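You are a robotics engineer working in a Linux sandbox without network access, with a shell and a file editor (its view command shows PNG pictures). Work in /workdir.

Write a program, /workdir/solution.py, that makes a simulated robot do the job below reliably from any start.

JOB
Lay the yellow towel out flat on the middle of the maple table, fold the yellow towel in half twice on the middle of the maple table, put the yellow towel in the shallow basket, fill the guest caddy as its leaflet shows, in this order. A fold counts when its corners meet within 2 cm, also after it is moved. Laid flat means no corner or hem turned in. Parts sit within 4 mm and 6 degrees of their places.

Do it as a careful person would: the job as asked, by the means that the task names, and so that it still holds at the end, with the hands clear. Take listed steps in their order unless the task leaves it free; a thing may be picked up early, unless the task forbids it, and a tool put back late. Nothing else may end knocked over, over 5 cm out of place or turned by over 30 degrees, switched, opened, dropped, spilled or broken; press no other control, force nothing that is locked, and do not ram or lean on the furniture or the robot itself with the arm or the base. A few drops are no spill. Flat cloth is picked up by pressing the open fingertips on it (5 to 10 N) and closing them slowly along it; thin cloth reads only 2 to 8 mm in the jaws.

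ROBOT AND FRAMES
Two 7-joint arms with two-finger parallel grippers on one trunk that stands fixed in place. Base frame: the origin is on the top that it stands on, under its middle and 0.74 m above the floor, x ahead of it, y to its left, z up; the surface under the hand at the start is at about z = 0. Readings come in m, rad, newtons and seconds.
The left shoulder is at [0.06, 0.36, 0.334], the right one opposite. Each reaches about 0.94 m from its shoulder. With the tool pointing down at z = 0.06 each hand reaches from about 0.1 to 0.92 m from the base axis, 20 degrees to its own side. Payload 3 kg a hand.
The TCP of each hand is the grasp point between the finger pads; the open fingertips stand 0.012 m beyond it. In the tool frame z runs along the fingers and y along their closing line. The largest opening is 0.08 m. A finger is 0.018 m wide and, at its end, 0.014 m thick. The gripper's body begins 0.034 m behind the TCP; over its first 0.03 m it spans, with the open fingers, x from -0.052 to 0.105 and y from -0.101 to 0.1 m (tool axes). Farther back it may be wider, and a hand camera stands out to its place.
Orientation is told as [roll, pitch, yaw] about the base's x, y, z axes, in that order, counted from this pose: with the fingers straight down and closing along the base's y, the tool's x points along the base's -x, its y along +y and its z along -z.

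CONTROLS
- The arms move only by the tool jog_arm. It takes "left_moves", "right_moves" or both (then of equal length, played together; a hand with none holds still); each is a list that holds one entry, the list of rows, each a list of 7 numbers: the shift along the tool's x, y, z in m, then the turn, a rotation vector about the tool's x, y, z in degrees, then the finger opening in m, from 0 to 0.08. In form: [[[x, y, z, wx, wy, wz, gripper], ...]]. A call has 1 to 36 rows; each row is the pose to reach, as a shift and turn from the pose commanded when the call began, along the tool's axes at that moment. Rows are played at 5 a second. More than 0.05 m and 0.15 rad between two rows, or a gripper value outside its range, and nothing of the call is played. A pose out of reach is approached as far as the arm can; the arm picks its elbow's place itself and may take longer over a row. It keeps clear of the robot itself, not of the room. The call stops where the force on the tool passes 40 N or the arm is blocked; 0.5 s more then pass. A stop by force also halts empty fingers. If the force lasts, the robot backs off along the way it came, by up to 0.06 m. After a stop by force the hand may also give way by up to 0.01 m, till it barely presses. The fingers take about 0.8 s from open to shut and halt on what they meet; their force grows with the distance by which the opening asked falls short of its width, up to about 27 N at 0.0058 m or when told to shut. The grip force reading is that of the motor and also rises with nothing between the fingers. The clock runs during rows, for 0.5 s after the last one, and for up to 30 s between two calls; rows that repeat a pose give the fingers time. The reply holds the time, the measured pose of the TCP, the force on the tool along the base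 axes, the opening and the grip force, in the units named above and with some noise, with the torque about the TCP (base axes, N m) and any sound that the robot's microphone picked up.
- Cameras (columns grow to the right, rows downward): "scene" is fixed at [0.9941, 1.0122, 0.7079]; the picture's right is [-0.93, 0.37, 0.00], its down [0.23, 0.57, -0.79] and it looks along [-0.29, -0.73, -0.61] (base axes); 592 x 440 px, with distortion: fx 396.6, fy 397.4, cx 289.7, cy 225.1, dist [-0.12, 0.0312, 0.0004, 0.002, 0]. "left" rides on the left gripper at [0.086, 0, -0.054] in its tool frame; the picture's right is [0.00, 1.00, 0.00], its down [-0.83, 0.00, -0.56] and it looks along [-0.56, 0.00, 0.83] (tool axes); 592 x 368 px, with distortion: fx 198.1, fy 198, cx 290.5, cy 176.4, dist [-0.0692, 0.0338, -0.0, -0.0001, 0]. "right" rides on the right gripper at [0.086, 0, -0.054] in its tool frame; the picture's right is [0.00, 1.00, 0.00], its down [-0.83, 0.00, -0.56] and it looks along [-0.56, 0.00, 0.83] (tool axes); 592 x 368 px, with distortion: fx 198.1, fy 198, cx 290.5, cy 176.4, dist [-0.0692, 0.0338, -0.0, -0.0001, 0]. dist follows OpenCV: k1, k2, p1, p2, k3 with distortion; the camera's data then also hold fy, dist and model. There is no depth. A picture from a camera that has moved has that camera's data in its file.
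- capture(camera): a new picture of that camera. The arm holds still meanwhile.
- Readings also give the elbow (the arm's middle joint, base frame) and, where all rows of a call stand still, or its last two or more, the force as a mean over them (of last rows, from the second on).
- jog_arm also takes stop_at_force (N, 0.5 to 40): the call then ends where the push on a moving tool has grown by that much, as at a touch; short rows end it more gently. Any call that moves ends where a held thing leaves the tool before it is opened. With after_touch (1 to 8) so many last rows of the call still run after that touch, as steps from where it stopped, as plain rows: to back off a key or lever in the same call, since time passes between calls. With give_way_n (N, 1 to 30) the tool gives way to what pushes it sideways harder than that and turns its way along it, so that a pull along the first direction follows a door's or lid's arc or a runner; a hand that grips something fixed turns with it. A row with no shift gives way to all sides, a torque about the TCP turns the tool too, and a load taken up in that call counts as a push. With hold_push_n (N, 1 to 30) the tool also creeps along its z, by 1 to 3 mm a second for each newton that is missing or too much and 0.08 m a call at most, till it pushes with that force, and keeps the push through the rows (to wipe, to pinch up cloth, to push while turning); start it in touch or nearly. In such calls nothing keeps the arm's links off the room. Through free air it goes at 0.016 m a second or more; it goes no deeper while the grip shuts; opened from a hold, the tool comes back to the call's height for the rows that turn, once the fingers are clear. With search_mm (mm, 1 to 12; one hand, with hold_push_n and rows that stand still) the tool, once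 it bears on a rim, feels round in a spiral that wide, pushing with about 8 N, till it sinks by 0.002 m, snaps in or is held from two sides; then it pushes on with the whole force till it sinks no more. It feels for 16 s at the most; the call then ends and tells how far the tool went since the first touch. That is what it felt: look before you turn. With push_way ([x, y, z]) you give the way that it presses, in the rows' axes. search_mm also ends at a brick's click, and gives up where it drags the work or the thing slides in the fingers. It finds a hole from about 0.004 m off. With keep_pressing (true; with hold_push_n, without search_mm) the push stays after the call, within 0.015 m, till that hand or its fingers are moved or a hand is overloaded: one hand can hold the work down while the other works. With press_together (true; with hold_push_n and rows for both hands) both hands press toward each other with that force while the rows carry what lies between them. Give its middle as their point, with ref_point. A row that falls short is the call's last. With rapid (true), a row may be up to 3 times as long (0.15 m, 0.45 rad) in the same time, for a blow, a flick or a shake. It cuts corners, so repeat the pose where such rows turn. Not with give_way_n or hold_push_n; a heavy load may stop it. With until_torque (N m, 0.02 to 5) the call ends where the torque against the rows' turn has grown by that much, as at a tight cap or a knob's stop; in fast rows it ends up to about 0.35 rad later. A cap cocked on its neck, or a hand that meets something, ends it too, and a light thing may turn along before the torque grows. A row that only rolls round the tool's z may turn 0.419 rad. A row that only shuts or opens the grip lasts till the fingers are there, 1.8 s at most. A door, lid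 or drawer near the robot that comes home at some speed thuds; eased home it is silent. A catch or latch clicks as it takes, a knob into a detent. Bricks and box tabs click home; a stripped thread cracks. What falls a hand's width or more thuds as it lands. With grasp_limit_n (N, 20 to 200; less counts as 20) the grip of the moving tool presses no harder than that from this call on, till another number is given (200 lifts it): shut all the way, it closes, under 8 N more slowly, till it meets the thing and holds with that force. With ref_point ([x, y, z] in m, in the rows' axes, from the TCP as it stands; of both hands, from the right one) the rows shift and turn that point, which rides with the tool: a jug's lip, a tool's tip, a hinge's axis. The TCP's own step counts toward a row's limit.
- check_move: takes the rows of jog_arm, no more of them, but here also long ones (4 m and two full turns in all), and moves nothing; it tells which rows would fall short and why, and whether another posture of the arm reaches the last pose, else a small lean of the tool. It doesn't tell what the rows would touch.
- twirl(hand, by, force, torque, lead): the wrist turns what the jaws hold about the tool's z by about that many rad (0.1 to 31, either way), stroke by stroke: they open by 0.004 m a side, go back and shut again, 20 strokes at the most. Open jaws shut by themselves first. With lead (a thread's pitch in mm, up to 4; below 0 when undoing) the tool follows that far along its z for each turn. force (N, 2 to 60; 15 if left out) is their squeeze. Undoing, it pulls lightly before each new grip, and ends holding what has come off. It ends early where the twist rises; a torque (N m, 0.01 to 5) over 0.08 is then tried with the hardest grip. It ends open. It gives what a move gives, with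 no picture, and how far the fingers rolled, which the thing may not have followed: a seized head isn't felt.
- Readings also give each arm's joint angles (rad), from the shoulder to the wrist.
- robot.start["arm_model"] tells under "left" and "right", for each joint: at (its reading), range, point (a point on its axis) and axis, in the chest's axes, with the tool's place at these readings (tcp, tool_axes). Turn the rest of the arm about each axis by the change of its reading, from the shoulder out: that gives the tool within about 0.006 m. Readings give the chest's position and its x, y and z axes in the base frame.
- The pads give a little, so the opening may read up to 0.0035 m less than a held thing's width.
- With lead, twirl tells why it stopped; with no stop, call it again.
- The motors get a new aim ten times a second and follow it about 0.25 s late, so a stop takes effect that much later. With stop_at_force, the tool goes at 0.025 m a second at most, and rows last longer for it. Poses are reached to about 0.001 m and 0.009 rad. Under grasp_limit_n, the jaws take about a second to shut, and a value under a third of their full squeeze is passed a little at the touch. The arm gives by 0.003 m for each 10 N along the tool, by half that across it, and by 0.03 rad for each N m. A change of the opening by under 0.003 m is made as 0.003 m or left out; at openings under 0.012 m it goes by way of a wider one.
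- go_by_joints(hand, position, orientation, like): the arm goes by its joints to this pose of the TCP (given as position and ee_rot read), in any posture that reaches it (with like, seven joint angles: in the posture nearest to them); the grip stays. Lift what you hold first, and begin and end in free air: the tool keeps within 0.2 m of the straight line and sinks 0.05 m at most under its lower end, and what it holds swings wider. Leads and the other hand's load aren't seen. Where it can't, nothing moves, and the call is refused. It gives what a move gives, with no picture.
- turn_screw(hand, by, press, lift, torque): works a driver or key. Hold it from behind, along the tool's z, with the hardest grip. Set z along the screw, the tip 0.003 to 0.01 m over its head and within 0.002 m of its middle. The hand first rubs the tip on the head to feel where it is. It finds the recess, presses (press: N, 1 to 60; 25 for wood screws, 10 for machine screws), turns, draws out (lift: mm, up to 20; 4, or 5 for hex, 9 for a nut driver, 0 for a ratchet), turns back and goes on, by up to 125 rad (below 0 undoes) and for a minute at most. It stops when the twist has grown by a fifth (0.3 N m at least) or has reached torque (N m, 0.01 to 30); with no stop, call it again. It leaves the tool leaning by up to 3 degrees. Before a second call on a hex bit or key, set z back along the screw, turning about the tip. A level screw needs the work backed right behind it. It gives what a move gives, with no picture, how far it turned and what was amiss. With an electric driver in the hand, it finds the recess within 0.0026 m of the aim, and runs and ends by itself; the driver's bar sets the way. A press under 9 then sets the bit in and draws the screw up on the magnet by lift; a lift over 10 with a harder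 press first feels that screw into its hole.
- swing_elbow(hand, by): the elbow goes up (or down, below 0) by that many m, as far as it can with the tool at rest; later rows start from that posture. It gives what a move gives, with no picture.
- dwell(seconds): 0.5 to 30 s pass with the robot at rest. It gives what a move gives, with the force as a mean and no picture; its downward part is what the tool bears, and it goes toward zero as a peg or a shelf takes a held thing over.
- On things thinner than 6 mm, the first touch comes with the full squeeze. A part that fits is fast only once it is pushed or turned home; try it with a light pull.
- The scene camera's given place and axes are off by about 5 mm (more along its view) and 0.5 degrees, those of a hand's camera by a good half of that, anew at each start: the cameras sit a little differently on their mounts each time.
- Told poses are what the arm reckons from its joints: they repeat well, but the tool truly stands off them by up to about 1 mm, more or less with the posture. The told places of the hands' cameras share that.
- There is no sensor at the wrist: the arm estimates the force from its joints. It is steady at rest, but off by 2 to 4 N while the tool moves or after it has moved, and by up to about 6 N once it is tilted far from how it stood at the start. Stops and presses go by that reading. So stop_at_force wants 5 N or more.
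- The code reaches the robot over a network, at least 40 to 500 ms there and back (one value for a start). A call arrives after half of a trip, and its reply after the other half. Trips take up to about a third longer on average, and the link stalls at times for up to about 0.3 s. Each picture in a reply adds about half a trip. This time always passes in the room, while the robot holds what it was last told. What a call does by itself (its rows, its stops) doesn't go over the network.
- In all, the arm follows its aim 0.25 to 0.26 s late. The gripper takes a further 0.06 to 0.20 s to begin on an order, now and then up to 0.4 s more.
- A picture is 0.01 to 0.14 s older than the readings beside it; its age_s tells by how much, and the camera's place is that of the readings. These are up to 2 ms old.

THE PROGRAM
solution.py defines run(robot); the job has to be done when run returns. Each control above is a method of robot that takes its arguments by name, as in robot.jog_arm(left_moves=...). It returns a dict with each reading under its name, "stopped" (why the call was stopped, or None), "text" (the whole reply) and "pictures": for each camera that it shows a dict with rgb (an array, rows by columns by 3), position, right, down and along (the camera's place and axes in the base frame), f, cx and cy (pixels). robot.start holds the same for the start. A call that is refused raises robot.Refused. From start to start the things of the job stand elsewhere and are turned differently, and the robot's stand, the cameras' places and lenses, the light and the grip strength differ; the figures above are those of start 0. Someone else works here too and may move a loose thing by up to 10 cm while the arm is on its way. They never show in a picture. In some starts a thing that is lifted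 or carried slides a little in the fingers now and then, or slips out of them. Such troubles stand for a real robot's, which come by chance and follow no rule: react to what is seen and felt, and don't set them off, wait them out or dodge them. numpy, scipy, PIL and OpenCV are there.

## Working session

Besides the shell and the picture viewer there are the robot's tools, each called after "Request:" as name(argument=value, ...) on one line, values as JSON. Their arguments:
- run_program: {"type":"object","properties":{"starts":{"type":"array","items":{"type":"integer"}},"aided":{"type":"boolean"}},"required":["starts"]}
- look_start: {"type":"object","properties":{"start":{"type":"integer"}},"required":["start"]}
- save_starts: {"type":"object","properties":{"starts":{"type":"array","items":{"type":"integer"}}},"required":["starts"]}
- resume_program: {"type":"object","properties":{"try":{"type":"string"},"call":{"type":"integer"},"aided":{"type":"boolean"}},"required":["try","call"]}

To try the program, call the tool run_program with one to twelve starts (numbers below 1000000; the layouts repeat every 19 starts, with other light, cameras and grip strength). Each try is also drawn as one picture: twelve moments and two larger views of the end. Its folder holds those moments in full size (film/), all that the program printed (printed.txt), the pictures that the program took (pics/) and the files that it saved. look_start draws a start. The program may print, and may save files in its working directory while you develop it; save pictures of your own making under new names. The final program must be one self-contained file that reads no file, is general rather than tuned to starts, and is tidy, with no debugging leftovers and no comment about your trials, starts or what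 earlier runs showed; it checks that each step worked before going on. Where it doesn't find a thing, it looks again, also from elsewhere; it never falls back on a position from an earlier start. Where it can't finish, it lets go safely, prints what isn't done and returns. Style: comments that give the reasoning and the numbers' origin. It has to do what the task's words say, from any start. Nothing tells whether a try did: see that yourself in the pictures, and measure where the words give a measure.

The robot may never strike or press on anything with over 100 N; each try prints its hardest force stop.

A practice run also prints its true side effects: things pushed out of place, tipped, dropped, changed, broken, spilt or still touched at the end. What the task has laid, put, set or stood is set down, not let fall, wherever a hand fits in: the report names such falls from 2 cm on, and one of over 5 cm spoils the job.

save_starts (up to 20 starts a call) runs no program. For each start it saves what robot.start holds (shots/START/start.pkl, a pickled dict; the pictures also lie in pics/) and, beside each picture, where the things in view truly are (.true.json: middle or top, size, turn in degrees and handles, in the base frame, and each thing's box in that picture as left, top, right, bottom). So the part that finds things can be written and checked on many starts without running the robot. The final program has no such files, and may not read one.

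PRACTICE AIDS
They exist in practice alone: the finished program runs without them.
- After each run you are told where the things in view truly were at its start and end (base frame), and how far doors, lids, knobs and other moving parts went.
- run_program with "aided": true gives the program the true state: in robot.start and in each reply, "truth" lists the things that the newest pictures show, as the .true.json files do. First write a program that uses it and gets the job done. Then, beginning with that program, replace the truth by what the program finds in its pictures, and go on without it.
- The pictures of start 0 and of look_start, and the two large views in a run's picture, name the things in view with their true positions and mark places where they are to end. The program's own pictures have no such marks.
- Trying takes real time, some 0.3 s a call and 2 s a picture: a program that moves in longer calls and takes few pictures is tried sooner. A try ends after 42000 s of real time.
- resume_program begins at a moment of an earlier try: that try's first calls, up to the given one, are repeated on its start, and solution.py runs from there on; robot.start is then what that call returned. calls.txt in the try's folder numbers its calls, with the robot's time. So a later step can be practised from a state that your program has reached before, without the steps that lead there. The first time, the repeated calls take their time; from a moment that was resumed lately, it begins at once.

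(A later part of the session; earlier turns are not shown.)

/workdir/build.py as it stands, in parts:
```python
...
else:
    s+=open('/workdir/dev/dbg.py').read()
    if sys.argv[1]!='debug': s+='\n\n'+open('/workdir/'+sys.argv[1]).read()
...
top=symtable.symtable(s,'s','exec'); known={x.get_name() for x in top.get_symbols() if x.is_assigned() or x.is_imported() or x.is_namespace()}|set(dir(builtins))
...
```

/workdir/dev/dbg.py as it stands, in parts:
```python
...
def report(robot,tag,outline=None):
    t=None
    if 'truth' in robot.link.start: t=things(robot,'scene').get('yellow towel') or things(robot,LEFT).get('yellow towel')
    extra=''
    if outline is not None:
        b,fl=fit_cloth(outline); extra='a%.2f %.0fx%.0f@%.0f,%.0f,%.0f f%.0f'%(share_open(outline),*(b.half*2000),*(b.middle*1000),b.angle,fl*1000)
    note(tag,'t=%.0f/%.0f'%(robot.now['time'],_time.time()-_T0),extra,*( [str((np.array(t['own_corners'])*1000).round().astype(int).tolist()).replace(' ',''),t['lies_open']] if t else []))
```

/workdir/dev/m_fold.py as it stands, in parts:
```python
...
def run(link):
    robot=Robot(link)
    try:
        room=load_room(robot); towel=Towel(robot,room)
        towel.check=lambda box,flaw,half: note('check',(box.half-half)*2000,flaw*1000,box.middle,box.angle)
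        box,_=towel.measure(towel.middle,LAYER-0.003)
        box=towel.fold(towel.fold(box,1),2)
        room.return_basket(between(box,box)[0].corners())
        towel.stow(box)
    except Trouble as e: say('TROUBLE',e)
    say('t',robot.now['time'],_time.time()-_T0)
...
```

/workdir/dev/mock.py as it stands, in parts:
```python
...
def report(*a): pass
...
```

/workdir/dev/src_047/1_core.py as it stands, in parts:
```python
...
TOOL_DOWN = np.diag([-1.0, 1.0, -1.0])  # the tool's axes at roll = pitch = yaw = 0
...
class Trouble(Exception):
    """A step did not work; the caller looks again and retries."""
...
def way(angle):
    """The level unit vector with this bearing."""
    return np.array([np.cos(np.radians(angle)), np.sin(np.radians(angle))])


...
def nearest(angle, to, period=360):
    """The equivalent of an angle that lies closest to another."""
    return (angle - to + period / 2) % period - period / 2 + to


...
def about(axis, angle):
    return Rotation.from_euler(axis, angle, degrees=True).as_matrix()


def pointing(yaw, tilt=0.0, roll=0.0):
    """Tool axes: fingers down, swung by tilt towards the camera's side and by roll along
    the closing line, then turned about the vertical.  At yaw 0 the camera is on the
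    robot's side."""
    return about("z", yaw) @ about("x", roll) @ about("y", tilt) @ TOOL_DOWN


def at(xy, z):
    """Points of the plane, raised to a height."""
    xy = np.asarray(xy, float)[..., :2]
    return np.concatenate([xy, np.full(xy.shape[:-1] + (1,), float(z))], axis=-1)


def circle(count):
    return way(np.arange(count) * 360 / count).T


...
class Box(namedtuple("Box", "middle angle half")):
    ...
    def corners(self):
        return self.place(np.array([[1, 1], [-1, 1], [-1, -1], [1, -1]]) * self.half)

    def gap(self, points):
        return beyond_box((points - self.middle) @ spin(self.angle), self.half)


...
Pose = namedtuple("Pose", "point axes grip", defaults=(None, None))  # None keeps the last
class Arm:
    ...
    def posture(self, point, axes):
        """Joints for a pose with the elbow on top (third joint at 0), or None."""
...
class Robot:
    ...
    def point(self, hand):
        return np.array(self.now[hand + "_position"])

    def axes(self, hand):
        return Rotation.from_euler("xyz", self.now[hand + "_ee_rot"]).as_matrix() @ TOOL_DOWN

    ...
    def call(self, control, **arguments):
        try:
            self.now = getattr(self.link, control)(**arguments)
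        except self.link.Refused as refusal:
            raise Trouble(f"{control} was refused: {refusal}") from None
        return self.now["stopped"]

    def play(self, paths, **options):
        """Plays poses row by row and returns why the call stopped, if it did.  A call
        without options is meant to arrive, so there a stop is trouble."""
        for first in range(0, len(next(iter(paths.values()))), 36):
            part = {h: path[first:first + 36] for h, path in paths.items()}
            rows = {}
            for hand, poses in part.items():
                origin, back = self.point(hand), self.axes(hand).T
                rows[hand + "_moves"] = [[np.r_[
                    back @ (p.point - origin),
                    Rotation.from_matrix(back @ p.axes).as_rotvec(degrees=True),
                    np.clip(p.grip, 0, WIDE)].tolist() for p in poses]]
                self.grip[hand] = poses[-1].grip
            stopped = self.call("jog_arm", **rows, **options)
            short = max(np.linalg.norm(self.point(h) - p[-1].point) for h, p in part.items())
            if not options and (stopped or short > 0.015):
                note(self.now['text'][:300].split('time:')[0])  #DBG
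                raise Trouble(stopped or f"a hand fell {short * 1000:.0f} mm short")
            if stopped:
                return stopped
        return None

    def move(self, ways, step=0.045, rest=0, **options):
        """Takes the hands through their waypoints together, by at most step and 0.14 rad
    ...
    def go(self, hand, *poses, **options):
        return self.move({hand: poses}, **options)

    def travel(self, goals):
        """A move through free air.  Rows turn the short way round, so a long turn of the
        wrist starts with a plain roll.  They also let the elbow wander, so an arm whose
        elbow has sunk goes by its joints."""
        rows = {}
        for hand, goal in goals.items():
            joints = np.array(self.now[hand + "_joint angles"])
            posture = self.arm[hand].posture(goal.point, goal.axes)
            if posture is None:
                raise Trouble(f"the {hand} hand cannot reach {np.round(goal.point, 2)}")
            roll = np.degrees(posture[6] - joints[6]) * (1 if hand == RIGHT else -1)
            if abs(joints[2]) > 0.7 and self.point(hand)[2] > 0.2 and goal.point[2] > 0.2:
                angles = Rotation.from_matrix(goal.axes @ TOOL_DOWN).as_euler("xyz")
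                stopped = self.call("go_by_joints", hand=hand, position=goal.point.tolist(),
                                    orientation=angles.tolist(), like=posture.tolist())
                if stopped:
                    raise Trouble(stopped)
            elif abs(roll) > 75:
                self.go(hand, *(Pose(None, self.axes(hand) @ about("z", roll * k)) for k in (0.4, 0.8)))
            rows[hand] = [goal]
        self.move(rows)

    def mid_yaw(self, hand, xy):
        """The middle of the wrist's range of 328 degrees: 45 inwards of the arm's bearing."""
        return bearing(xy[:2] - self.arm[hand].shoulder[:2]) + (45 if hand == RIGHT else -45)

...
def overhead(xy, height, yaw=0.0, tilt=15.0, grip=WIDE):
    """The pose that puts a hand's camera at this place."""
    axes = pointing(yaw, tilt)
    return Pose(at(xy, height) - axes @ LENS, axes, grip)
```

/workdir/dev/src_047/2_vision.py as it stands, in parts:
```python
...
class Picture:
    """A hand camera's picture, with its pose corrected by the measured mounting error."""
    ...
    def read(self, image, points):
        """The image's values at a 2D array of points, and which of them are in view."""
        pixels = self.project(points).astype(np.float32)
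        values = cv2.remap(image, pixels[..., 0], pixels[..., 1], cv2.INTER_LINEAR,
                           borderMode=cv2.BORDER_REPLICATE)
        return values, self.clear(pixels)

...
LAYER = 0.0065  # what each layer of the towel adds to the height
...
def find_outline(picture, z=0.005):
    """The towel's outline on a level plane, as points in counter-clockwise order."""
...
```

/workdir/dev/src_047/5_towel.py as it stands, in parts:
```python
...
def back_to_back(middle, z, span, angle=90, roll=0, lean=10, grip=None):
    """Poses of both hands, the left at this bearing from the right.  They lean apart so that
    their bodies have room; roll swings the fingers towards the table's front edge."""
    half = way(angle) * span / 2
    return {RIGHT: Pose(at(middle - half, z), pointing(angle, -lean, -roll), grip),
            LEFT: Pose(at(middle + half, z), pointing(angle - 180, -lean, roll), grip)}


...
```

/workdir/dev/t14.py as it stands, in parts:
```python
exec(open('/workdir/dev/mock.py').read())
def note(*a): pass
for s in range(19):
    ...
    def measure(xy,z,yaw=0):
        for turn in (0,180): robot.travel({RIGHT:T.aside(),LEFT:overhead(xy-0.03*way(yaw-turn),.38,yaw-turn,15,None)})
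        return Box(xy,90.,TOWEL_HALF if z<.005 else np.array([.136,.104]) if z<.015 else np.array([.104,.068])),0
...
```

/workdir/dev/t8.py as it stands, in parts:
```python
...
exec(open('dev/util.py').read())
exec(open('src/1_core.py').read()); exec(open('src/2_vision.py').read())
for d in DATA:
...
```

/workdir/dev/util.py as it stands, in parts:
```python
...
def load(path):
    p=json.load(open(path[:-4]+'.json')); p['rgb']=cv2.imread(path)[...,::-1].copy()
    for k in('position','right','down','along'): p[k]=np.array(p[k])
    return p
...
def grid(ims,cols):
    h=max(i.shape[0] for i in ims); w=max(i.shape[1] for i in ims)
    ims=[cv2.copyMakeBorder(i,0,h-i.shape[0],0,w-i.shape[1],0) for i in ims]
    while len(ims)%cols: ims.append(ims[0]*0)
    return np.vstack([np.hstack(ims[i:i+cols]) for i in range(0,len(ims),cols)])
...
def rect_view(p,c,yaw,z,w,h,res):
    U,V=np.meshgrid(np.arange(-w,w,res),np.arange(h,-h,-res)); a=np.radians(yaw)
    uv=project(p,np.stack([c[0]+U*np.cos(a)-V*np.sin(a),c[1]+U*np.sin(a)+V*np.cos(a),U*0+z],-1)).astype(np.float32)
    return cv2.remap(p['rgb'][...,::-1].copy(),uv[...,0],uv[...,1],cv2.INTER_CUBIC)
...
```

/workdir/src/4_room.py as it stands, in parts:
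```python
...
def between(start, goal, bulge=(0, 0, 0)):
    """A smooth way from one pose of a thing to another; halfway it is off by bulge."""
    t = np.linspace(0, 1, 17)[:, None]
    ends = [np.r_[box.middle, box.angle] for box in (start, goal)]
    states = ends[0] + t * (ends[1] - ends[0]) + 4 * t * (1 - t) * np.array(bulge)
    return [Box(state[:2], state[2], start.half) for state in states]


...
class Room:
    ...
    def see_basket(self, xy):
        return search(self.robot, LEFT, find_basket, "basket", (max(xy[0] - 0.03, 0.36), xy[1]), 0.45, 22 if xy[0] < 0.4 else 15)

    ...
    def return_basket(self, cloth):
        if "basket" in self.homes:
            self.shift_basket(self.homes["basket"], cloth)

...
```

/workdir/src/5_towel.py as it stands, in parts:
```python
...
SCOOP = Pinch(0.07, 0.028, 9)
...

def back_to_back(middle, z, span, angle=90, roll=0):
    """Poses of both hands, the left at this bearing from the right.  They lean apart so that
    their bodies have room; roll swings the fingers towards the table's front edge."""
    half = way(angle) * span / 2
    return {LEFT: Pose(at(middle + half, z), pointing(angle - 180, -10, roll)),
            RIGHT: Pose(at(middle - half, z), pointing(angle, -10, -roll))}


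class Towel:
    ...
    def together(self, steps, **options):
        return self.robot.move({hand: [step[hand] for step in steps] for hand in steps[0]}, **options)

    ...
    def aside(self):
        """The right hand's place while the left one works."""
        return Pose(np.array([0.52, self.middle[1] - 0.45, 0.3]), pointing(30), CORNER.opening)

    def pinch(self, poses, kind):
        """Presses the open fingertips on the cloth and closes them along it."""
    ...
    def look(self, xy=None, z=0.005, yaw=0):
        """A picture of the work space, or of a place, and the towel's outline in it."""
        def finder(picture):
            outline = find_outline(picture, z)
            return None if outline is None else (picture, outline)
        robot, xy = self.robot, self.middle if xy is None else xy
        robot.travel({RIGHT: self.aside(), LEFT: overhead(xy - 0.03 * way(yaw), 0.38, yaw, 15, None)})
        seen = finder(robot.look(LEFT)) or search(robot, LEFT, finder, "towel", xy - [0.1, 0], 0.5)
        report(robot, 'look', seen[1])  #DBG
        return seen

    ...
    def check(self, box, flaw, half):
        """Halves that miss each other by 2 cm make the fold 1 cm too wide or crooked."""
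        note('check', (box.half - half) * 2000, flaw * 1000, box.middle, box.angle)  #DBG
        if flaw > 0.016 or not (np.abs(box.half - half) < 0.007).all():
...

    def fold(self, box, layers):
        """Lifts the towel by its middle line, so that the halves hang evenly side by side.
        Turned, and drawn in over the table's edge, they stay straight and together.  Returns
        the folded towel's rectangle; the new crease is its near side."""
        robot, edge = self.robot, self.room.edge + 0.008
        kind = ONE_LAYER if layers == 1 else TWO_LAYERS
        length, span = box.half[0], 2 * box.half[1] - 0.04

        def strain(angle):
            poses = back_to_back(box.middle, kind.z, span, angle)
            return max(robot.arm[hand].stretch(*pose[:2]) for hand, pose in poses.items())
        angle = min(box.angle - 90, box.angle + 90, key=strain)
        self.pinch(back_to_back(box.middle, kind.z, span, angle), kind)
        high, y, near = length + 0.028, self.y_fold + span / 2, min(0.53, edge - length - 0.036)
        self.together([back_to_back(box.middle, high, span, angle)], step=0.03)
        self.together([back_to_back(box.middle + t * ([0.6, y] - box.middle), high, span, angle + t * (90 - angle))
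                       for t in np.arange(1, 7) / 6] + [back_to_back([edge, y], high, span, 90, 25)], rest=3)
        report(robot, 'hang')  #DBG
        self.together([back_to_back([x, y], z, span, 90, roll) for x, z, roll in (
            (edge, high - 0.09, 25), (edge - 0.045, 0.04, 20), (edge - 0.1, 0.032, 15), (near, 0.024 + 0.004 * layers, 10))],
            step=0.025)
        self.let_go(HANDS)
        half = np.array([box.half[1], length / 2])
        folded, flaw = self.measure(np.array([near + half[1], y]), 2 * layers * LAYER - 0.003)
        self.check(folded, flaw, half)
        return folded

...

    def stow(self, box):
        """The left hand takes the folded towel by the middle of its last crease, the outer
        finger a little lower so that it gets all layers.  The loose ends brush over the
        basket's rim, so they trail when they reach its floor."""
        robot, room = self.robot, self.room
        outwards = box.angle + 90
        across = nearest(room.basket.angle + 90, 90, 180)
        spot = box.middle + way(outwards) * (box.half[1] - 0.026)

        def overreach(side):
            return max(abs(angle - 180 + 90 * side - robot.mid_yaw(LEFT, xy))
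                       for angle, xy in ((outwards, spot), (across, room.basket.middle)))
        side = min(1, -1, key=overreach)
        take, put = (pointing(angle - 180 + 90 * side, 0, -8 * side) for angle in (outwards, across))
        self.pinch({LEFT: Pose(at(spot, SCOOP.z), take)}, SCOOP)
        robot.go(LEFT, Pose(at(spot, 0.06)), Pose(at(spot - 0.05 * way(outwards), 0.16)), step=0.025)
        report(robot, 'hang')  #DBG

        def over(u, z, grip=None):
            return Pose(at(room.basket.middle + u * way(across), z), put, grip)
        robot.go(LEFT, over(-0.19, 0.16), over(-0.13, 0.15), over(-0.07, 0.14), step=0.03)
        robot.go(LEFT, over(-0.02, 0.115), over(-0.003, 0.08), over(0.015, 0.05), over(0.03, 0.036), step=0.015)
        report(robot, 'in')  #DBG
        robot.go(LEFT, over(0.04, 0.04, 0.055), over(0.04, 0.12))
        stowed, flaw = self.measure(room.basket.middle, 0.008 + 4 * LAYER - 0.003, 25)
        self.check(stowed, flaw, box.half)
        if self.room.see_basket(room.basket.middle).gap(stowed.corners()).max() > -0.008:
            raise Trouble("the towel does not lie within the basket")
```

```bash
cd /workdir; python3 - <<'E'
p='src/5_towel.py'; s=open(p).read()
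s=s.replace('''        robot.travel({RIGHT: self.aside(), LEFT: overhead(xy - 0.03 * way(yaw), 0.38, yaw, 15, None)})
''','''        eye = np.array([xy[0], max(xy[1], -0.02)]) - 0.03 * way(yaw)  # the left arm's reach
        robot.travel({RIGHT: self.aside(), LEFT: overhead(eye, 0.38, yaw, 15, None)})
''')
s=s.replace("high, y, near = length + 0.028, self.y_fold + span / 2, min(0.53, edge - length - 0.036)","high, y, near = length + 0.028, self.y_fold + span / 2, edge - 0.218")
s=s.replace("np.array([near + half[1], y])","np.array([near - 0.02 + half[1], y])")
a=s.index('    def stow(')
s=s[:a]+'''    def stowing_axes(self, spot, outwards, across):
        """Tool axes for taking the crease and for laying it in the basket.  The quarter turn
        between them ends near one of the wrist's stops; leaning gains some room there."""
        arm, options = self.robot.arm[LEFT], []
        for side, tilt, askew in product((1, -1), (0, -8, 8, -16, 16), (0, -8, 8)):
            take, put = (pointing(angle - 180 + 90 * side, tilt, -8 * side) for angle in (outwards, across + askew))
            postures = [arm.posture(at(xy, z), axes) for z in (0.03, 0.16) for xy, axes in (
                (spot, take), (self.room.basket.middle + 0.04 * way(across), put))]
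            if all(joints is not None for joints in postures):
                play = min(min(joints[6] - arm.low[6], arm.high[6] - joints[6]) for joints in postures)
                options.append((abs(tilt) + 1.5 * abs(askew) - 100 * min(play, 0.2), take, put))
        if not options:
            raise Trouble("the wrist cannot turn the towel into the basket")
        note('stowing', min(o[0] for o in options))  #DBG
        return min(options, key=lambda option: option[0])[1:]

    def stow(self, box):
        """The left hand takes the folded towel by the middle of its last crease, the outer
        finger a little lower so that it gets all layers.  The loose ends brush over the
        basket's rim, so they trail when they reach its floor."""
        robot, room = self.robot, self.room
        outwards, across = box.angle + 90, nearest(room.basket.angle + 90, 90, 180)
        spot = box.middle + way(outwards) * (box.half[1] - 0.026)
        take, put = self.stowing_axes(spot, outwards, across)
        self.pinch({LEFT: Pose(at(spot, SCOOP.z), take)}, SCOOP)
        robot.go(LEFT, Pose(at(spot, 0.06)), Pose(at(spot - 0.05 * way(outwards), 0.16)), step=0.025)
        report(robot, 'hang')  #DBG

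        def over(u, z, grip=None):
            return Pose(at(room.basket.middle + u * way(across), z), put, grip)
        robot.go(LEFT, over(-0.19, 0.16), over(-0.13, 0.15), over(-0.07, 0.14), step=0.03)
        robot.go(LEFT, over(-0.02, 0.115), over(-0.003, 0.08), over(0.015, 0.05), over(0.03, 0.036), step=0.015)
        report(robot, 'in')  #DBG
        robot.go(LEFT, over(0.04, 0.04, 0.055), over(0.04, 0.12))
        stowed, flaw = self.measure(room.basket.middle, 0.008 + 4 * LAYER - 0.003, 25)
        self.check(stowed, flaw, box.half)
        if room.see_basket(room.basket.middle).gap(stowed.corners()).max() > -0.008:
            raise Trouble("the towel does not lie within the basket")
'''
open(p,'w').write(s)
E
sed -i "s/^def note(\*a): pass/def note(*a):\n    if a[0]=='stowing': print(a)/; s/overhead(xy-0.03\*way(yaw-turn)/overhead(np.array([xy[0],max(xy[1],-.02)])-0.03*way(yaw-turn)/" dev/t14.py
time python3 dev/t14.py 2>&1 | uniq | cut -c1-150 | awk '/^layout/{n=0} {n++; if(n<6) printf "%s%s", (n==1?"\n":" | "), $0}'
```

```text
layout 0 [0.583 0.243] 0.058 |   gap towel-basket 0.106 caddy 0.044 clear 0.026 | ('stowing', -12.0)
layout 1 [0.583 0.295] 0.144 |   gap towel-basket 0.048 caddy 0.079 clear 0.026 | ('stowing', -12.0)
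layout 2 [0.583 0.298] 0.155 |   gap towel-basket 0.153 caddy 0.164 clear 0.026 | ('stowing', -12.0)
layout 3 [0.583 0.221] 0.064 |   gap towel-basket 0.162 caddy 0.072 clear 0.026 | ('stowing', -12.0)
layout 4 [0.583 0.255] 0.097 |   gap towel-basket 0.145 caddy 0.070 clear 0.026 | ('stowing', -12.0)
layout 5 [0.583 0.32 ] 0.155 |   gap towel-basket 0.120 caddy 0.094 clear 0.026 | ('stowing', -12.0)
layout 6 [0.583 0.1  ] -0.04 |   gap towel-basket 0.107 caddy 0.157 clear 0.026 | ('stowing', np.float64(-16.47571213560388))
layout 7 [0.583 0.274] 0.089 |   gap towel-basket 0.047 caddy 0.043 clear 0.026 | ('stowing', -12.0)
layout 8 [0.583 0.19 ] 0.049 |   gap towel-basket 0.056 caddy 0.119 clear 0.026 | ('stowing', -12.0)
layout 9 [0.583 0.32 ] 0.155 |   gap towel-basket 0.104 caddy 0.089 clear 0.026 | ('stowing', -12.0)
layout 10 [0.583 0.296] 0.155 |   gap towel-basket 0.108 caddy 0.092 clear 0.026 | ('stowing', -12.0)
layout 11 [0.583 0.289] 0.149 |   gap towel-basket 0.183 caddy 0.154 clear 0.026 | ('stowing', -12.0)
layout 12 [0.583 0.194] 0.054 |   gap towel-basket 0.146 caddy 0.136 clear 0.026 | ('stowing', -12.0)
layout 13 [0.583 0.213] 0.06 |   gap towel-basket 0.042 caddy 0.073 clear 0.026 | ('stowing', -12.0)
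layout 14 [0.583 0.311] 0.143 |   gap towel-basket 0.114 caddy 0.061 clear 0.026 | ('stowing', -12.0)
layout 15 [ 0.583 -0.091] -0.233 |   gap towel-basket 0.066 caddy 0.087 clear 0.026 | ('stowing', -20.0)
layout 16 [0.583 0.3  ] 0.155 |   gap towel-basket 0.050 caddy 0.196 clear 0.026 | ('stowing', -12.0)
layout 17 [0.583 0.199] 0.031 |   gap towel-basket 0.062 caddy 0.076 clear 0.026 | ('stowing', np.float64(-10.58509193299738))
layout 18 [0.583 0.2  ] 0.06 |   gap towel-basket 0.126 caddy 0.117 clear 0.026 | ('stowing', -12.0)
real	0m17.451s
user	0m17.414s
sys	0m0.104s
```

```bash
cd /workdir; python3 - <<'E'
p='src/1_core.py'; s=open(p).read()
a=s.index('    def travel('); b=s.index('    def mid_yaw(')
s=s[:a]+'''    def posture(self, hand, pose):
        joints = self.arm[hand].posture(pose.point, pose.axes)
        if joints is None:
            raise Trouble(f"the {hand} hand cannot reach {np.round(pose.point, 2)}")
        return joints

    def by_joints(self, hand, pose):
        """Goes to a pose in the posture with the elbow on top."""
        angles = Rotation.from_matrix(pose.axes @ TOOL_DOWN).as_euler("xyz")
        stopped = self.call("go_by_joints", hand=hand, position=pose.point.tolist(),
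                            orientation=angles.tolist(), like=self.posture(hand, pose).tolist())
        if stopped:
            raise Trouble(stopped)

    def travel(self, goals):
        """A move through free air.  Rows turn the short way round, so a long turn of the
        wrist starts with a plain roll.  They also let the elbow wander, so an arm whose
        elbow has sunk goes by its joints."""
        for hand, goal in goals.items():
            joints = self.now[hand + "_joint angles"]
            roll = np.degrees(self.posture(hand, goal)[6] - joints[6]) * (1 if hand == RIGHT else -1)
            if abs(joints[2]) > 0.7 and self.point(hand)[2] > 0.2 and goal.point[2] > 0.2:
                self.by_joints(hand, goal)
            elif abs(roll) > 75:
                self.go(hand, *(Pose(None, self.axes(hand) @ about("z", roll * k)) for k in (0.4, 0.8)))
        self.move({hand: [goal] for hand, goal in goals.items()})

'''+s[b:]
open(p,'w').write(s)
p='src/5_towel.py'; s=open(p).read()
s=s.replace('''        self.pinch({LEFT: Pose(at(spot, SCOOP.z), take)}, SCOOP)
''','''        robot.by_joints(LEFT, Pose(at(spot, 0.18), take))
        self.pinch({LEFT: Pose(at(spot, SCOOP.z), take)}, SCOOP)
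''')
open(p,'w').write(s)
p='dev/m_fold.py'; s=open(p).read()
s=s.replace("room.return_basket(between(box,box)[0].corners())\n        towel.stow(box)","room.return_basket(towel.look()[1][::5])\n        robot.travel({RIGHT:towel.aside()}); towel.stow(box)")
open(p,'w').write(s)
p='dev/dbg.py'; s=open(p).read()
s=s.replace("""*( [str((np.array(t['own_corners'])*1000).round().astype(int).tolist()).replace(' ',''),t['lies_open']] if t else []))""","""*( [str((np.array(t['own_corners'])*1000).round().astype(int).tolist()).replace(' ',''),t['lies_open'],_gap(t)] if t else []))
def _gap(t):
    c=np.array(t['own_corners'])[:,:2]*1000; d=np.linalg.norm(c[:,None]-c,axis=-1)
    return 'GAP4 %.0f'%d.max() if d.max()<70 else 'GAP2 %.0f %.0f'%(d[0,1],d[2,3]) if max(d[0,1],d[2,3])<70 else ''""")
open(p,'w').write(s)
E
python3 build.py dev/m_fold.py
```

```text
1534 lines
```

Request:
resume_program(try="047_start198", call=107, aided=true)

```text
start 198: the program ran to its end; ended at 294 s after 31 calls; force stops 0; side effects: towel basket was pushed out of place; picture: runs/048_start198/film.png
truly, at the start (base frame, m): yellow towel middle [0.537, 0.179, 0.022], its own corners [[0.521, 0.118, 0.003], [0.447, 0.237, 0.004], [0.508, 0.241, 0.041], [0.594, 0.086, 0.003]], 29% lying open; middle of the maple table top [0.46, 0.18, 0.0], turned 90.0 degrees; towel basket top [0.499, 0.412, 0.008], turned 100.0 degrees; bamboo guest caddy middle [0.655, -0.199, 0.008], turned -104.0 degrees; mini shampoo middle [0.421, -0.107, 0.043], turned 82.0 degrees; mini lotion middle [0.4, -0.261, 0.043], turned 82.0 degrees; mini body wash middle [0.414, -0.156, 0.043], turned 82.0 degrees; votive candle middle [0.407, -0.209, 0.025], turned 82.0 degrees; round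 guest dish middle [0.488, -0.13, 0.015], turned 82.0 degrees; guest cup middle [0.471, -0.259, 0.039], turned 82.0 degrees; round guest soap middle [0.481, -0.196, 0.015], turned 82.0 degrees; gray toiletry tray middle [0.447, -0.189, 0.007], turned 82.0 degrees; shallow basket middle [0.499, 0.412, 0.023], turned 100.0 degrees; guest caddy leaflet middle [0.211, -0.046, 0.133], turned 97.0 degrees; red t-shirt middle [0.347, -0.461, 0.036], its own corners (two of the hem, then the upper outer ends) [[0.426, -0.457, 0.005], [0.354, -0.465, 0.005], [0.298, -0.363, 0.005], [0.402, -0.538, 0.005]], the middle of its top edge [0.263, -0.438, 0.009], 20% lying open; small wash tub middle [0.35, -0.452, 0.023], turned 90.0 degrees
truly, at the end (base frame, m): yellow towel middle [0.624, 0.169, 0.007], its own corners [[0.72, 0.308, 0.008], [0.714, 0.308, 0.003], [0.721, 0.031, 0.003], [0.722, 0.034, 0.012]], 50% lying open; middle of the maple table top [0.46, 0.18, 0.0], turned 90.0 degrees; towel basket top [0.279, 0.456, 0.008], turned 2.0 degrees; bamboo guest caddy middle [0.655, -0.199, 0.008], turned -104.0 degrees; mini shampoo middle [0.421, -0.107, 0.043], turned 82.0 degrees; mini lotion middle [0.4, -0.261, 0.043], turned 82.0 degrees; mini body wash middle [0.414, -0.156, 0.043], turned 82.0 degrees; votive candle middle [0.407, -0.209, 0.025], turned 82.0 degrees; round guest dish middle [0.488, -0.13, 0.015], turned 82.0 degrees; guest cup middle [0.471, -0.259, 0.039], turned 82.0 degrees; round guest soap middle [0.481, -0.196, 0.015], turned 82.0 degrees; gray toiletry tray middle [0.447, -0.189, 0.007], turned 82.0 degrees; guest caddy leaflet middle [0.211, -0.046, 0.133], turned 97.0 degrees; shallow basket middle [0.279, 0.456, 0.023], turned 2.0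 degrees
TROUBLE a hand fell 54 mm short
t 293.9 2246
```

```bash
cd /workdir; d=$(ls -d runs/* | tail -1); echo $d; grep -v merit $d/log.txt | cut -c1-200
```

```text
runs/048_start198
towel plan [0.583,0.187] 0.1868 0.04682
look t=232/1865 a0.97 403x274@588,189,90 f11 [[717,-20,3],[709,395,3],[441,379,3],[449,-12,3]] 0.97 
look t=238/1889 a0.97 404x274@584,184,90 f12 [[717,-20,3],[709,395,3],[441,379,3],[449,-12,3]] 0.97 
 pinched m0 [703.7,186.2,17.2,6.8,-179.8] [470.2,187.5,17.0,6.1,0.2]
hang t=267/2094  [[776,307,28],[764,305,27],[764,29,27],[777,32,30]] 0.09 GAP2 12 13
look t=280/2203 a0.50 276x204@623,171,91 f6 [[720,308,8],[714,308,3],[721,31,3],[722,34,12]] 0.5 GAP2 6 3
look t=286/2224 a0.50 276x206@618,166,91 f6 [[720,308,8],[714,308,3],[721,31,3],[722,34,12]] 0.5 GAP2 6 3
check [2.1,3.3] 5.962 [0.621,0.169] 90.69

TROUBLE a hand fell 54 mm short
t 293.9 2246
```

```bash
cd /workdir; tail -32 runs/048_start198/calls.txt | tr '\n' ';'; ls runs/048_start198/film runs/048_start198/pics | head -60
```

```text
107 228.6 s capture;108 231.5 s go_by_joints;109 232.4 s jog_arm;110 232.7 s capture;111 233.2 s capture;112 235.5 s jog_arm;113 238.0 s jog_arm;114 238.2 s capture;115 238.7 s capture;116 240.9 s jog_arm;117 242.5 s jog_arm;118 246.2 s jog_arm;119 248.4 s jog_arm;120 250.2 s jog_arm;121 259.6 s jog_arm;122 262.2 s jog_arm;123 266.8 s jog_arm;124 267.1 s capture;125 272.2 s jog_arm;126 273.9 s jog_arm;127 275.2 s jog_arm;128 277.2 s jog_arm;129 280.4 s jog_arm;130 280.7 s capture;131 281.1 s capture;132 283.3 s jog_arm;133 286.2 s jog_arm;134 286.5 s capture;135 287.0 s capture;136 289.0 s jog_arm;137 290.6 s jog_arm;138 293.9 s jog_arm;runs/048_start198/film:
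00_0s.png
01_23s.png
02_43s.png
03_65s.png
04_82s.png
05_108s.png
06_140s.png
07_167s.png
08_198s.png
09_233s.png
10_267s.png
11_294s.png

runs/048_start198/pics:
135_scene.json
135_scene.png
138_left.json
138_left.png
139_scene.json
139_scene.png
142_left.json
142_left.png
143_scene.json
143_scene.png
153_scene.json
153_scene.png
159_left.json
159_left.png
160_scene.json
160_scene.png
163_left.json
163_left.png
164_scene.json
164_scene.png
```

View /workdir/runs/048_start198/film.png

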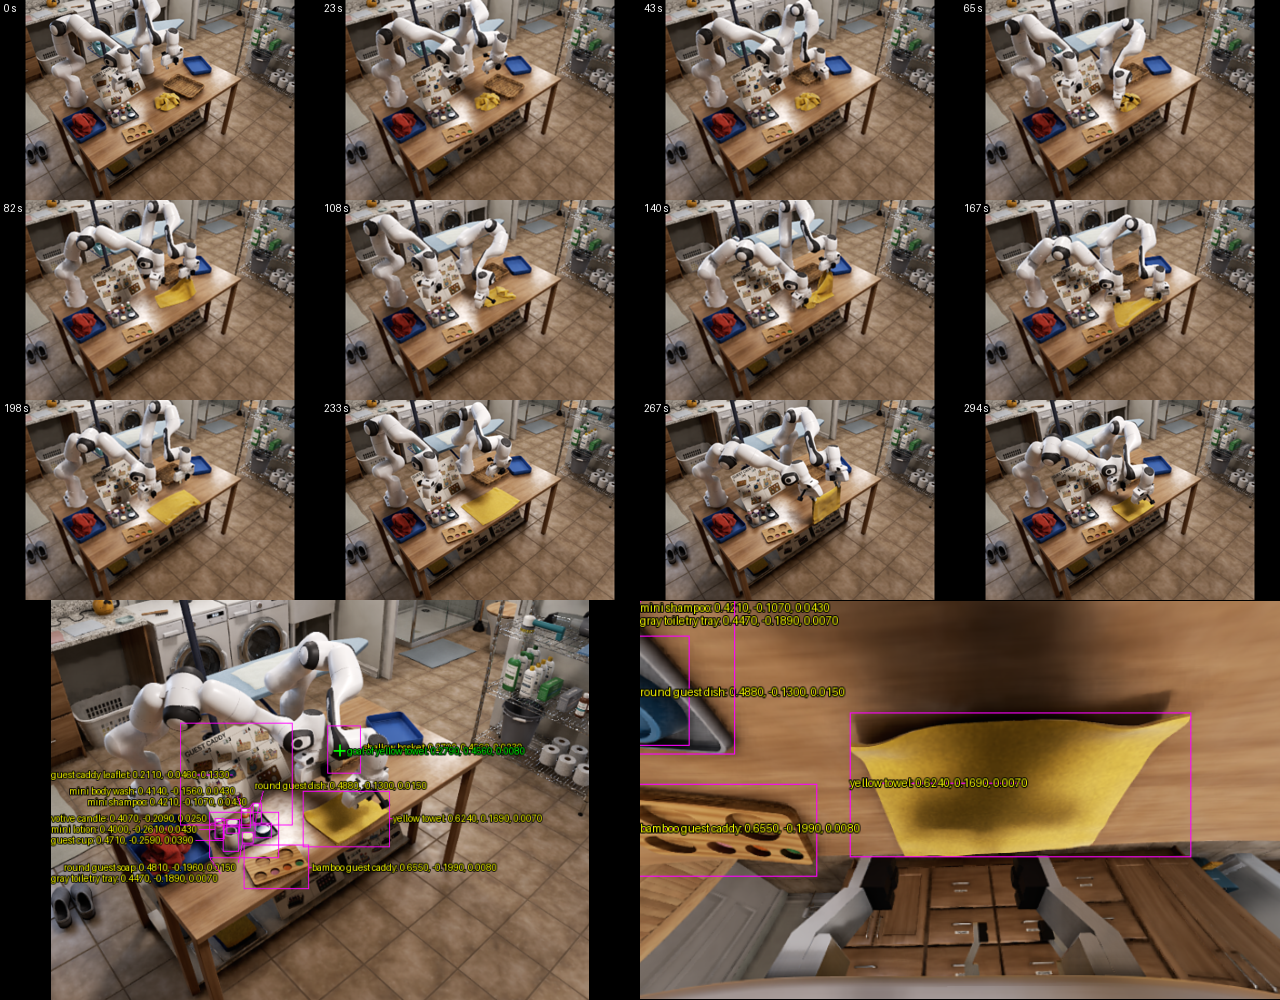

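```bash
cd /workdir; sed -n '/^def run2/,$p' runs/024_start11/solution.py | head -8;  sed -n '/^def run2/,$p' runs/022_start11/solution.py | head -12; cat runs/022_start11/printed.txt | cut -c1-200 | head -30; ls runs | sed -n 15,40p | tr '\n' ' '
```

```text
def run2(robot):
    b=Bot(robot); tw(b); c=corners(b)[:,:2]; x=c[:,0].mean(); yr=c[:,1].max()+0.018; yl=c[:,1].mean()+0.208-0.022; o=0.056
    b.move(seq([side(x,yl+0.03,yr-0.05,0.15,o)]+[side(x,yl,yr,z,o) for z in(0.06,0.033,0.023)]),turn=0.14)
    if b.pos('left')[2]>0.04: return
    squeeze(b,('left','right'),o,push=9); b.cap('left'); b.cap('right'); tw(b,'pinch')
    L=0.139
    b.move(seq([side(x,yl,yr,0.16)]),hold=1); b.cap('left'); b.cap('right'); tw(b,'hang')
    x0=0.68
def run2(robot):
    b=Bot(robot)
    b.move({'left':[view_pose('left',[0.53,0.28],0.18)],'right':[W('right',[0.5,-0.25,0.3])]},turn=0.14); b.cap('left'); tw(b)
    shove(b,'left',(0.605,0.27),(0.555,0.27),0,0.03)
    shove(b,'left',(0.515,0.195),(0.515,0.24),-90,0.03)
    shove(b,'left',(0.60,0.28),(0.553,0.28),0,0.03)
    b.move({'left':[view_pose('left',[0.53,0.28],0.18)]},turn=0.14); b.cap('left'); tw(b)
 t=216/9 [[544,228,3],[555,218,5],[579,225,10],[546,246,3]] 0.28 w 0.0795 0.0799
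  pushed t=222/29 [[524,229,3],[534,219,10],[545,226,15],[527,246,3]] 0.25 w 0.0303 0.0799
  back t=224/39 [[524,227,3],[534,217,5],[556,223,8],[528,245,3]] 0.27 w 0.0303 0.0799
  pushed t=230/62 [[524,248,3],[534,254,4],[557,253,14],[529,258,3]] 0.25 w 0.0303 0.0799
  back t=232/79 [[523,231,3],[532,226,5],[554,225,6],[528,247,3]] 0.27 w 0.0303 0.0799
  pushed t=238/107 [[515,230,3],[524,225,4],[539,226,7],[521,246,3]] 0.25 w 0.0303 0.0799
  back t=240/120 [[515,229,3],[524,223,4],[544,224,5],[521,245,3]] 0.26 w 0.0303 0.0799
 t=241/126 [[515,229,3],[524,223,4],[544,224,5],[521,245,3]] 0.26 w 0.0799 0.0799
011_start11 012_start11 013_start11 014_start11 015_start11 016_start11 017_start11 018_start11 019_start11 020_start11 021_start11 022_start11 023_start11 024_start11 025_start11 026_start11 027_start11 028_start11 029_start11 030_start11 031_start11 032_start11 033_start11 034_start11 035_start11 036_start11 
```

View /workdir/runs/048_start198/film/11_294s.png

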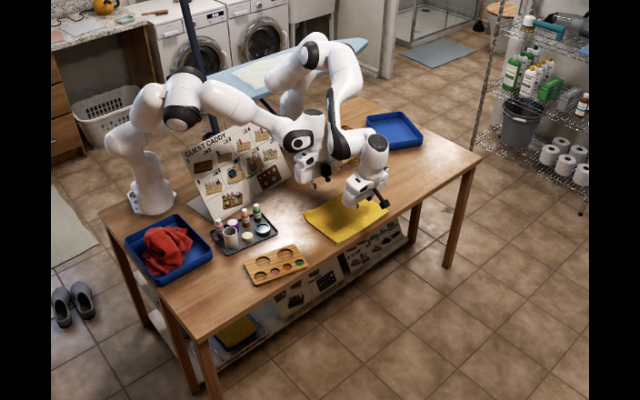

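```bash
cd /workdir; python3 - <<'E'
p='src/5_towel.py'; s=open(p).read()
s=s.replace("def back_to_back(middle, z, span, angle=90, roll=0):","def back_to_back(middle, z, span, angle=90, lean=10, roll=0):")
s=s.replace("pointing(angle - 180, -10, roll)","pointing(angle - 180, -lean, roll)").replace("pointing(angle, -10, -roll)","pointing(angle, -lean, -roll)")
s=s.replace('''        length, span = box.half[0], 2 * box.half[1] - 0.04
''','''        length, span = box.half[0], 2 * box.half[1] - 0.04
        lean = 10 if layers == 1 else 21  # one behind the other, the wrists need 0.3 between them
''')
s=s.replace("poses = back_to_back(box.middle, kind.z, span, angle)","poses = back_to_back(box.middle, kind.z, span, angle, lean)")
s=s.replace("self.pinch(back_to_back(box.middle, kind.z, span, angle), kind)","self.pinch(back_to_back(box.middle, kind.z, span, angle, lean), kind)")
s=s.replace("self.together([back_to_back(box.middle, high, span, angle)], step=0.03)","self.together([back_to_back(box.middle, high, span, angle, lean)], step=0.03)")
s=s.replace("high, span, angle + t * (90 - angle))","high, span, angle + t * (90 - angle), lean)")
s=s.replace("high, span, 90, 25)]","high, span, roll=25)]").replace("z, span, 90, roll) for","z, span, roll=roll) for")
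open(p,'w').write(s)
p='src/1_core.py'; s=open(p).read()
s=s.replace("note(self.now['text'][:300].split('time:')[0])  #DBG","note('SHORT',stopped,*[np.r_[self.point(h),p[-1].point] for h,p in part.items()],*[np.array(self.now[h+'_joint angles']) for h in part])  #DBG")
open(p,'w').write(s)
E
python3 dev/t14.py 2>&1 | uniq | cut -c1-150 | grep -v stowing | awk '/^layout/{n=0} {n++; if(n<6) printf "%s%s", (n==1?"\n":" | "), $0}' | sed 's/gap towel-basket//' | cut -c1-170; python3 build.py dev/m_fold.py
```

```text
layout 0 [0.583 0.243] 0.058 |    0.106 caddy 0.044 clear 0.026 | Traceback (most recent call last): |   File "/workdir/dev/t14.py", line 21, in <module> |     print('  g
1535 lines
```

Request:
resume_program(try="047_start198", call=107, aided=true)

```text
start 198: the program ran to its end; ended at 409 s after 89 calls; force stops 0; side effects: towel basket was pushed out of place; picture: runs/049_start198/film.png
truly, at the start (base frame, m): yellow towel middle [0.537, 0.179, 0.022], its own corners [[0.521, 0.118, 0.003], [0.447, 0.237, 0.004], [0.508, 0.241, 0.041], [0.594, 0.086, 0.003]], 29% lying open; middle of the maple table top [0.46, 0.18, 0.0], turned 90.0 degrees; towel basket top [0.499, 0.412, 0.008], turned 100.0 degrees; bamboo guest caddy middle [0.655, -0.199, 0.008], turned -104.0 degrees; mini shampoo middle [0.421, -0.107, 0.043], turned 82.0 degrees; mini lotion middle [0.4, -0.261, 0.043], turned 82.0 degrees; mini body wash middle [0.414, -0.156, 0.043], turned 82.0 degrees; votive candle middle [0.407, -0.209, 0.025], turned 82.0 degrees; round guest dish middle [0.488, -0.13, 0.015], turned 82.0 degrees; guest cup middle [0.471, -0.259, 0.039], turned 82.0 degrees; round guest soap middle [0.481, -0.196, 0.015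], turned 82.0 degrees; gray toiletry tray middle [0.447, -0.189, 0.007], turned 82.0 degrees; shallow basket middle [0.499, 0.412, 0.023], turned 100.0 degrees; guest caddy leaflet middle [0.211, -0.046, 0.133], turned 97.0 degrees; red t-shirt middle [0.347, -0.461, 0.036], its own corners (two of the hem, then the upper outer ends) [[0.426, -0.457, 0.005], [0.354, -0.465, 0.005], [0.298, -0.363, 0.005], [0.402, -0.538, 0.005]], the middle of its top edge [0.263, -0.438, 0.009], 20% lying open; small wash tub middle [0.35, -0.452, 0.023], turned 90.0 degrees
truly, at the end (base frame, m): yellow towel middle [0.499, 0.445, 0.022], its own corners [[0.622, 0.42, 0.012], [0.607, 0.403, 0.016], [0.602, 0.4, 0.022], [0.605, 0.417, 0.031]], 26% lying open; middle of the maple table top [0.46, 0.18, 0.0], turned 90.0 degrees; towel basket top [0.498, 0.414, 0.008], turned -79.0 degrees; bamboo guest caddy middle [0.655, -0.199, 0.008], turned -104.0 degrees; mini shampoo middle [0.421, -0.107, 0.043], turned 82.0 degrees; mini lotion middle [0.4, -0.261, 0.043], turned 82.0 degrees; mini body wash middle [0.414, -0.156, 0.043], turned 82.0 degrees; votive candle middle [0.407, -0.209, 0.025], turned 82.0 degrees; round guest dish middle [0.488, -0.13, 0.015], turned 82.0 degrees; guest cup middle [0.471, -0.259, 0.039], turned 82.0 degrees; round guest soap middle [0.481, -0.196, 0.015], turned 82.0 degrees; gray toiletry tray middle [0.447, -0.189, 0.007], turned 82.0 degrees; shallow basket middle [0.498, 0.414, 0.023], turned -79.0 degrees; red t-shirt middle [0.347, -0.461, 0.036], its own corners (two of the hem, then the upper outer ends) [[0.426, -0.457, 0.005], [0.354, -0.465, 0.005], [0.298, -0.363, 0.005], [0.402, -0.538, 0.005]], the middle of its top edge [0.263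, -0.438, 0.009], 20% lying open; small wash tub middle [0.35, -0.452, 0.023], turned 90.0 degrees; guest caddy leaflet middle [0.211, -0.046, 0.133], turned 97.0 degrees
t 408.4 1284
```

```bash
cd /workdir; d=$(ls -d runs/* | tail -1); echo $d; grep -v merit $d/log.txt | cut -c1-200
```

```text
runs/049_start198
towel plan [0.583,0.187] 0.1868 0.04682
look t=232/17 a0.97 403x274@588,189,90 f10 [[717,-20,3],[709,395,3],[441,379,3],[449,-12,3]] 0.97 
look t=238/34 a0.97 404x274@584,184,90 f12 [[717,-20,3],[709,395,3],[441,379,3],[449,-12,3]] 0.97 
 pinched m0 [703.1,187.6,17.0,6.5,-179.6] [470.4,186.8,17.2,7.1,0.2]
hang t=264/266  [[755,304,26],[744,303,25],[753,27,27],[770,30,31]] 0.07 GAP2 11 17
look t=277/372 a0.50 277x205@621,172,90 f6 [[719,308,9],[716,307,3],[719,31,3],[721,34,11]] 0.5 GAP2 3 4
look t=283/391 a0.51 278x206@617,167,90 f5 [[719,308,9],[716,307,3],[719,31,3],[721,34,11]] 0.5 GAP2 3 4
check [3.2,3.9] 5.604 [0.619,0.169] 90.44
 pinched m0 [700.8,169.3,21.2,8.8,-179.4] [538.0,170.4,20.7,8.2,0.6]
hang t=308/625  [[722,233,37],[741,230,26],[748,227,29],[758,235,46]] 0.11 GAP4 36
look t=321/735 a0.26 206x141@585,136,91 f8 [[641,235,3],[657,230,5],[657,230,11],[647,239,20]] 0.27 GAP4 17
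look t=330/763 a0.26 207x142@583,132,91 f9 [[641,235,3],[657,230,5],[657,230,11],[647,239,20]] 0.27 GAP4 17
check [0.5,2.9] 8.356 [0.584,0.134] 90.93
look t=336/780 a0.28 216x149@587,134,91 f9 [[641,235,3],[657,230,5],[657,230,11],[647,239,20]] 0.27 GAP4 17
basket now (array([0.28 , 0.457]), 92.0) (array([0.502, 0.415]), 10.0) 339.6
slide grip 0.0109 [-1.2,-1.1,3.5]
basket now (array([0.499, 0.415]), 11.0) (array([0.502, 0.415]), 10.0) 366.1
stowing -12
 pinched m0 [542.4,131.5,22.8,9.5,90.8]
hang t=385/1048  [[530,204,26],[575,216,24],[587,218,31],[588,225,51]] 0.13 GAP4 62
in t=393/1194  [[626,393,12],[611,376,16],[607,372,22],[608,388,31]] 0.23 GAP4 28
look t=398/1244 a0.25 213x140@497,446,16 f18 [[622,420,12],[607,403,16],[602,400,22],[605,417,31]] 0.26 GAP4 28
look t=403/1266 a0.25 215x140@493,441,15 f21 [[622,420,12],[607,403,16],[602,400,22],[605,417,31]] 0.26 GAP4 28
check [7.7,-1.8] 19.22 [0.495,0.443] 15.46
t 408.4 1284
```

```bash
cd /workdir; ls runs | tail -3; ls runs/049_start198/pics | grep png | tr '\n' ' '; python3 dev/t14.py 2>&1 | tail -8 | cut -c1-200; sed -n '/def shift_basket/,/def shift_caddy/p' src/4_room.py
```

```text
047_start214
048_start198
049_start198
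136_scene.png 139_left.png 140_scene.png 143_left.png 144_scene.png 154_scene.png 160_left.png 161_scene.png 164_left.png 165_scene.png 175_scene.png 181_left.png 182_scene.png 186_left.png 187_scene.png 190_left.png 191_scene.png 193_left.png 206_left.png 215_scene.png 218_scene.png 221_left.png 222_scene.png 225_left.png 226_scene.png 229_left.png Traceback (most recent call last):
  File "/workdir/dev/t14.py", line 21, in <module>
    print('  gap towel-basket %.3f'%room.basket.gap(b.corners()).min(),'caddy %.3f'%room.caddy.gap(b.corners()).min(),'clear %.3f'%min(low)); T.stow(b)
                                                                                                                                              ~~~~~~^^^
  File "<string>", line 357, in stow
  File "<string>", line 248, in by_joints
  File "<string>", line 188, in call
AttributeError: 'Mock' object has no attribute 'go_by_joints'
    def shift_basket(self, goal, cloth):
        """Looks and slides until the basket stands at the goal."""
        expected = self.basket
        for _ in range(5):
            self.basket = self.see_basket(expected.middle)
            note('basket now', self.basket[:2], goal[:2], self.robot.now['time'])  #DBG
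            if stands_at(self.basket, goal):
                return
            path, handle = self.plan(goal, cloth)
            self.slide("basket", path, handle)
            expected = goal if "basket" in self.homes else self.basket
        raise Trouble("the basket cannot be slid to its place")

    def shift_caddy(self, choose_goal):
```

View /workdir/runs/049_start198/film.png

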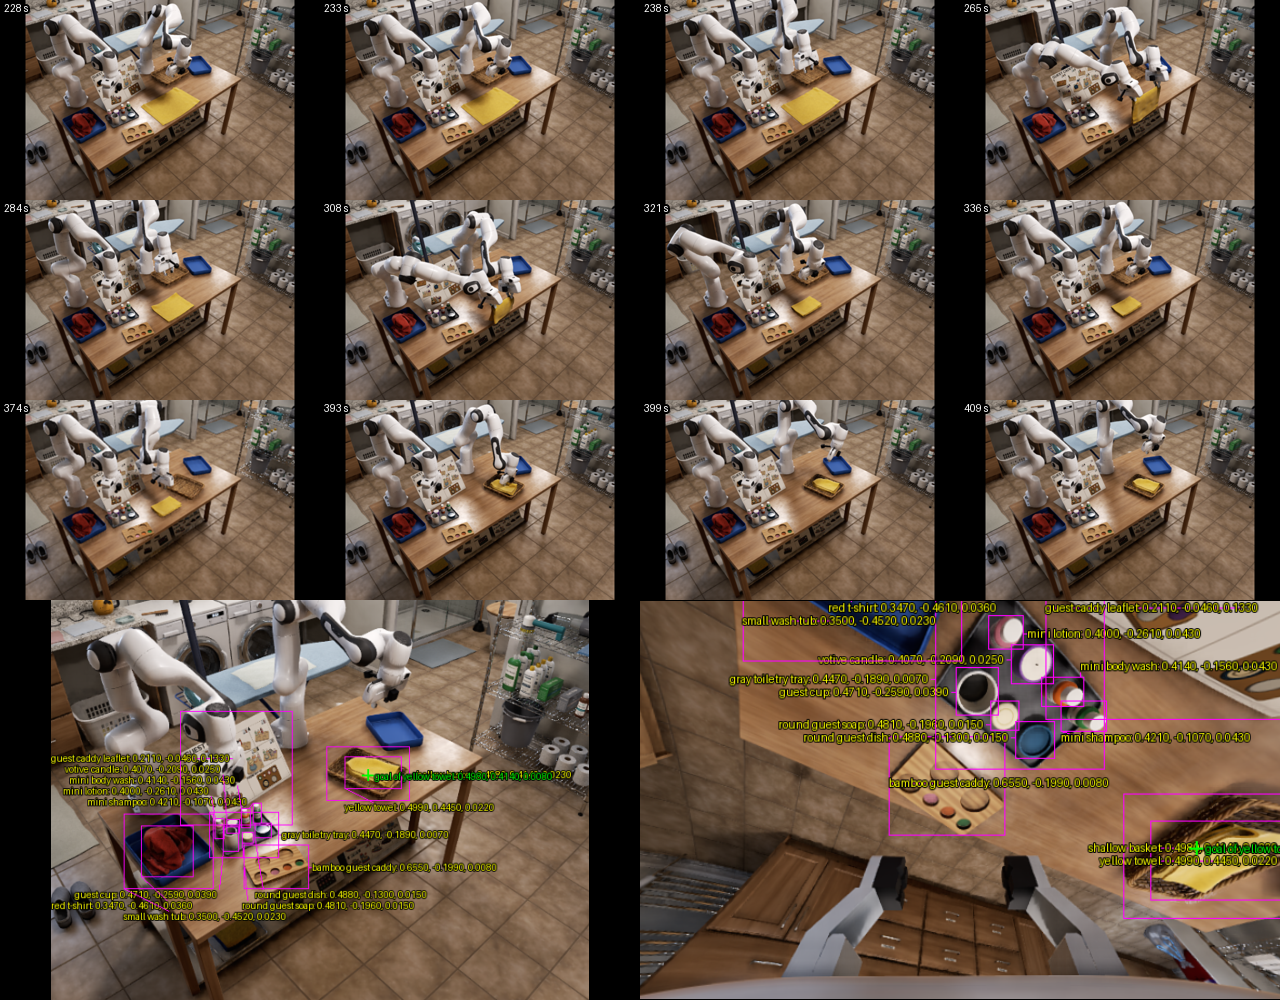

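```bash
cd /workdir; cat > dev/t15.py <<'E'
exec(open('dev/t11.py').read().split("if __name__")[0])
import json
d=sys.argv[1]; ims=[]
for n in sys.argv[2:]:
    p=load(glob.glob(f'runs/{d}/pics/{n}_*.png')[0])
    if 'scene' in glob.glob(f'runs/{d}/pics/{n}_*.png')[0]:
        P=Picture(p,np.zeros(6)); hsv=cv2.cvtColor(p['rgb'],cv2.COLOR_RGB2HSV); m=(hsv[...,0]>20)&(hsv[...,0]<35)&(hsv[...,1]>130)
        l,k=ndimage.label(m); c=np.argwhere(l==np.bincount(l[m]).argmax()).mean(0)
        ims.append(cv2.resize(cv2.getRectSubPix(p['rgb'][...,::-1].copy(),(100,90),(c[1],c[0])),None,fx=4,fy=4,interpolation=cv2.INTER_CUBIC))
    else:
        P=Picture(p,np.zeros(6)); o=find_outline(P,.023); c=(o.min(0)+o.max(0))/2
        im=rect_view(p,c,90,.023,.16,.144,.0008)
        for q in o[::3]: cv2.circle(im,(int((q[1]-c[1]+.16)/.0008),int((q[0]-c[0]+.144)/.0008)),0,(0,0,255))
        ims.append(im)
cv2.imwrite('v/a.png',grid(ims,4))
E
python3 dev/t15.py 049_start198 175 181 186 187 215 218 221 225
```

```text
(no output)
```

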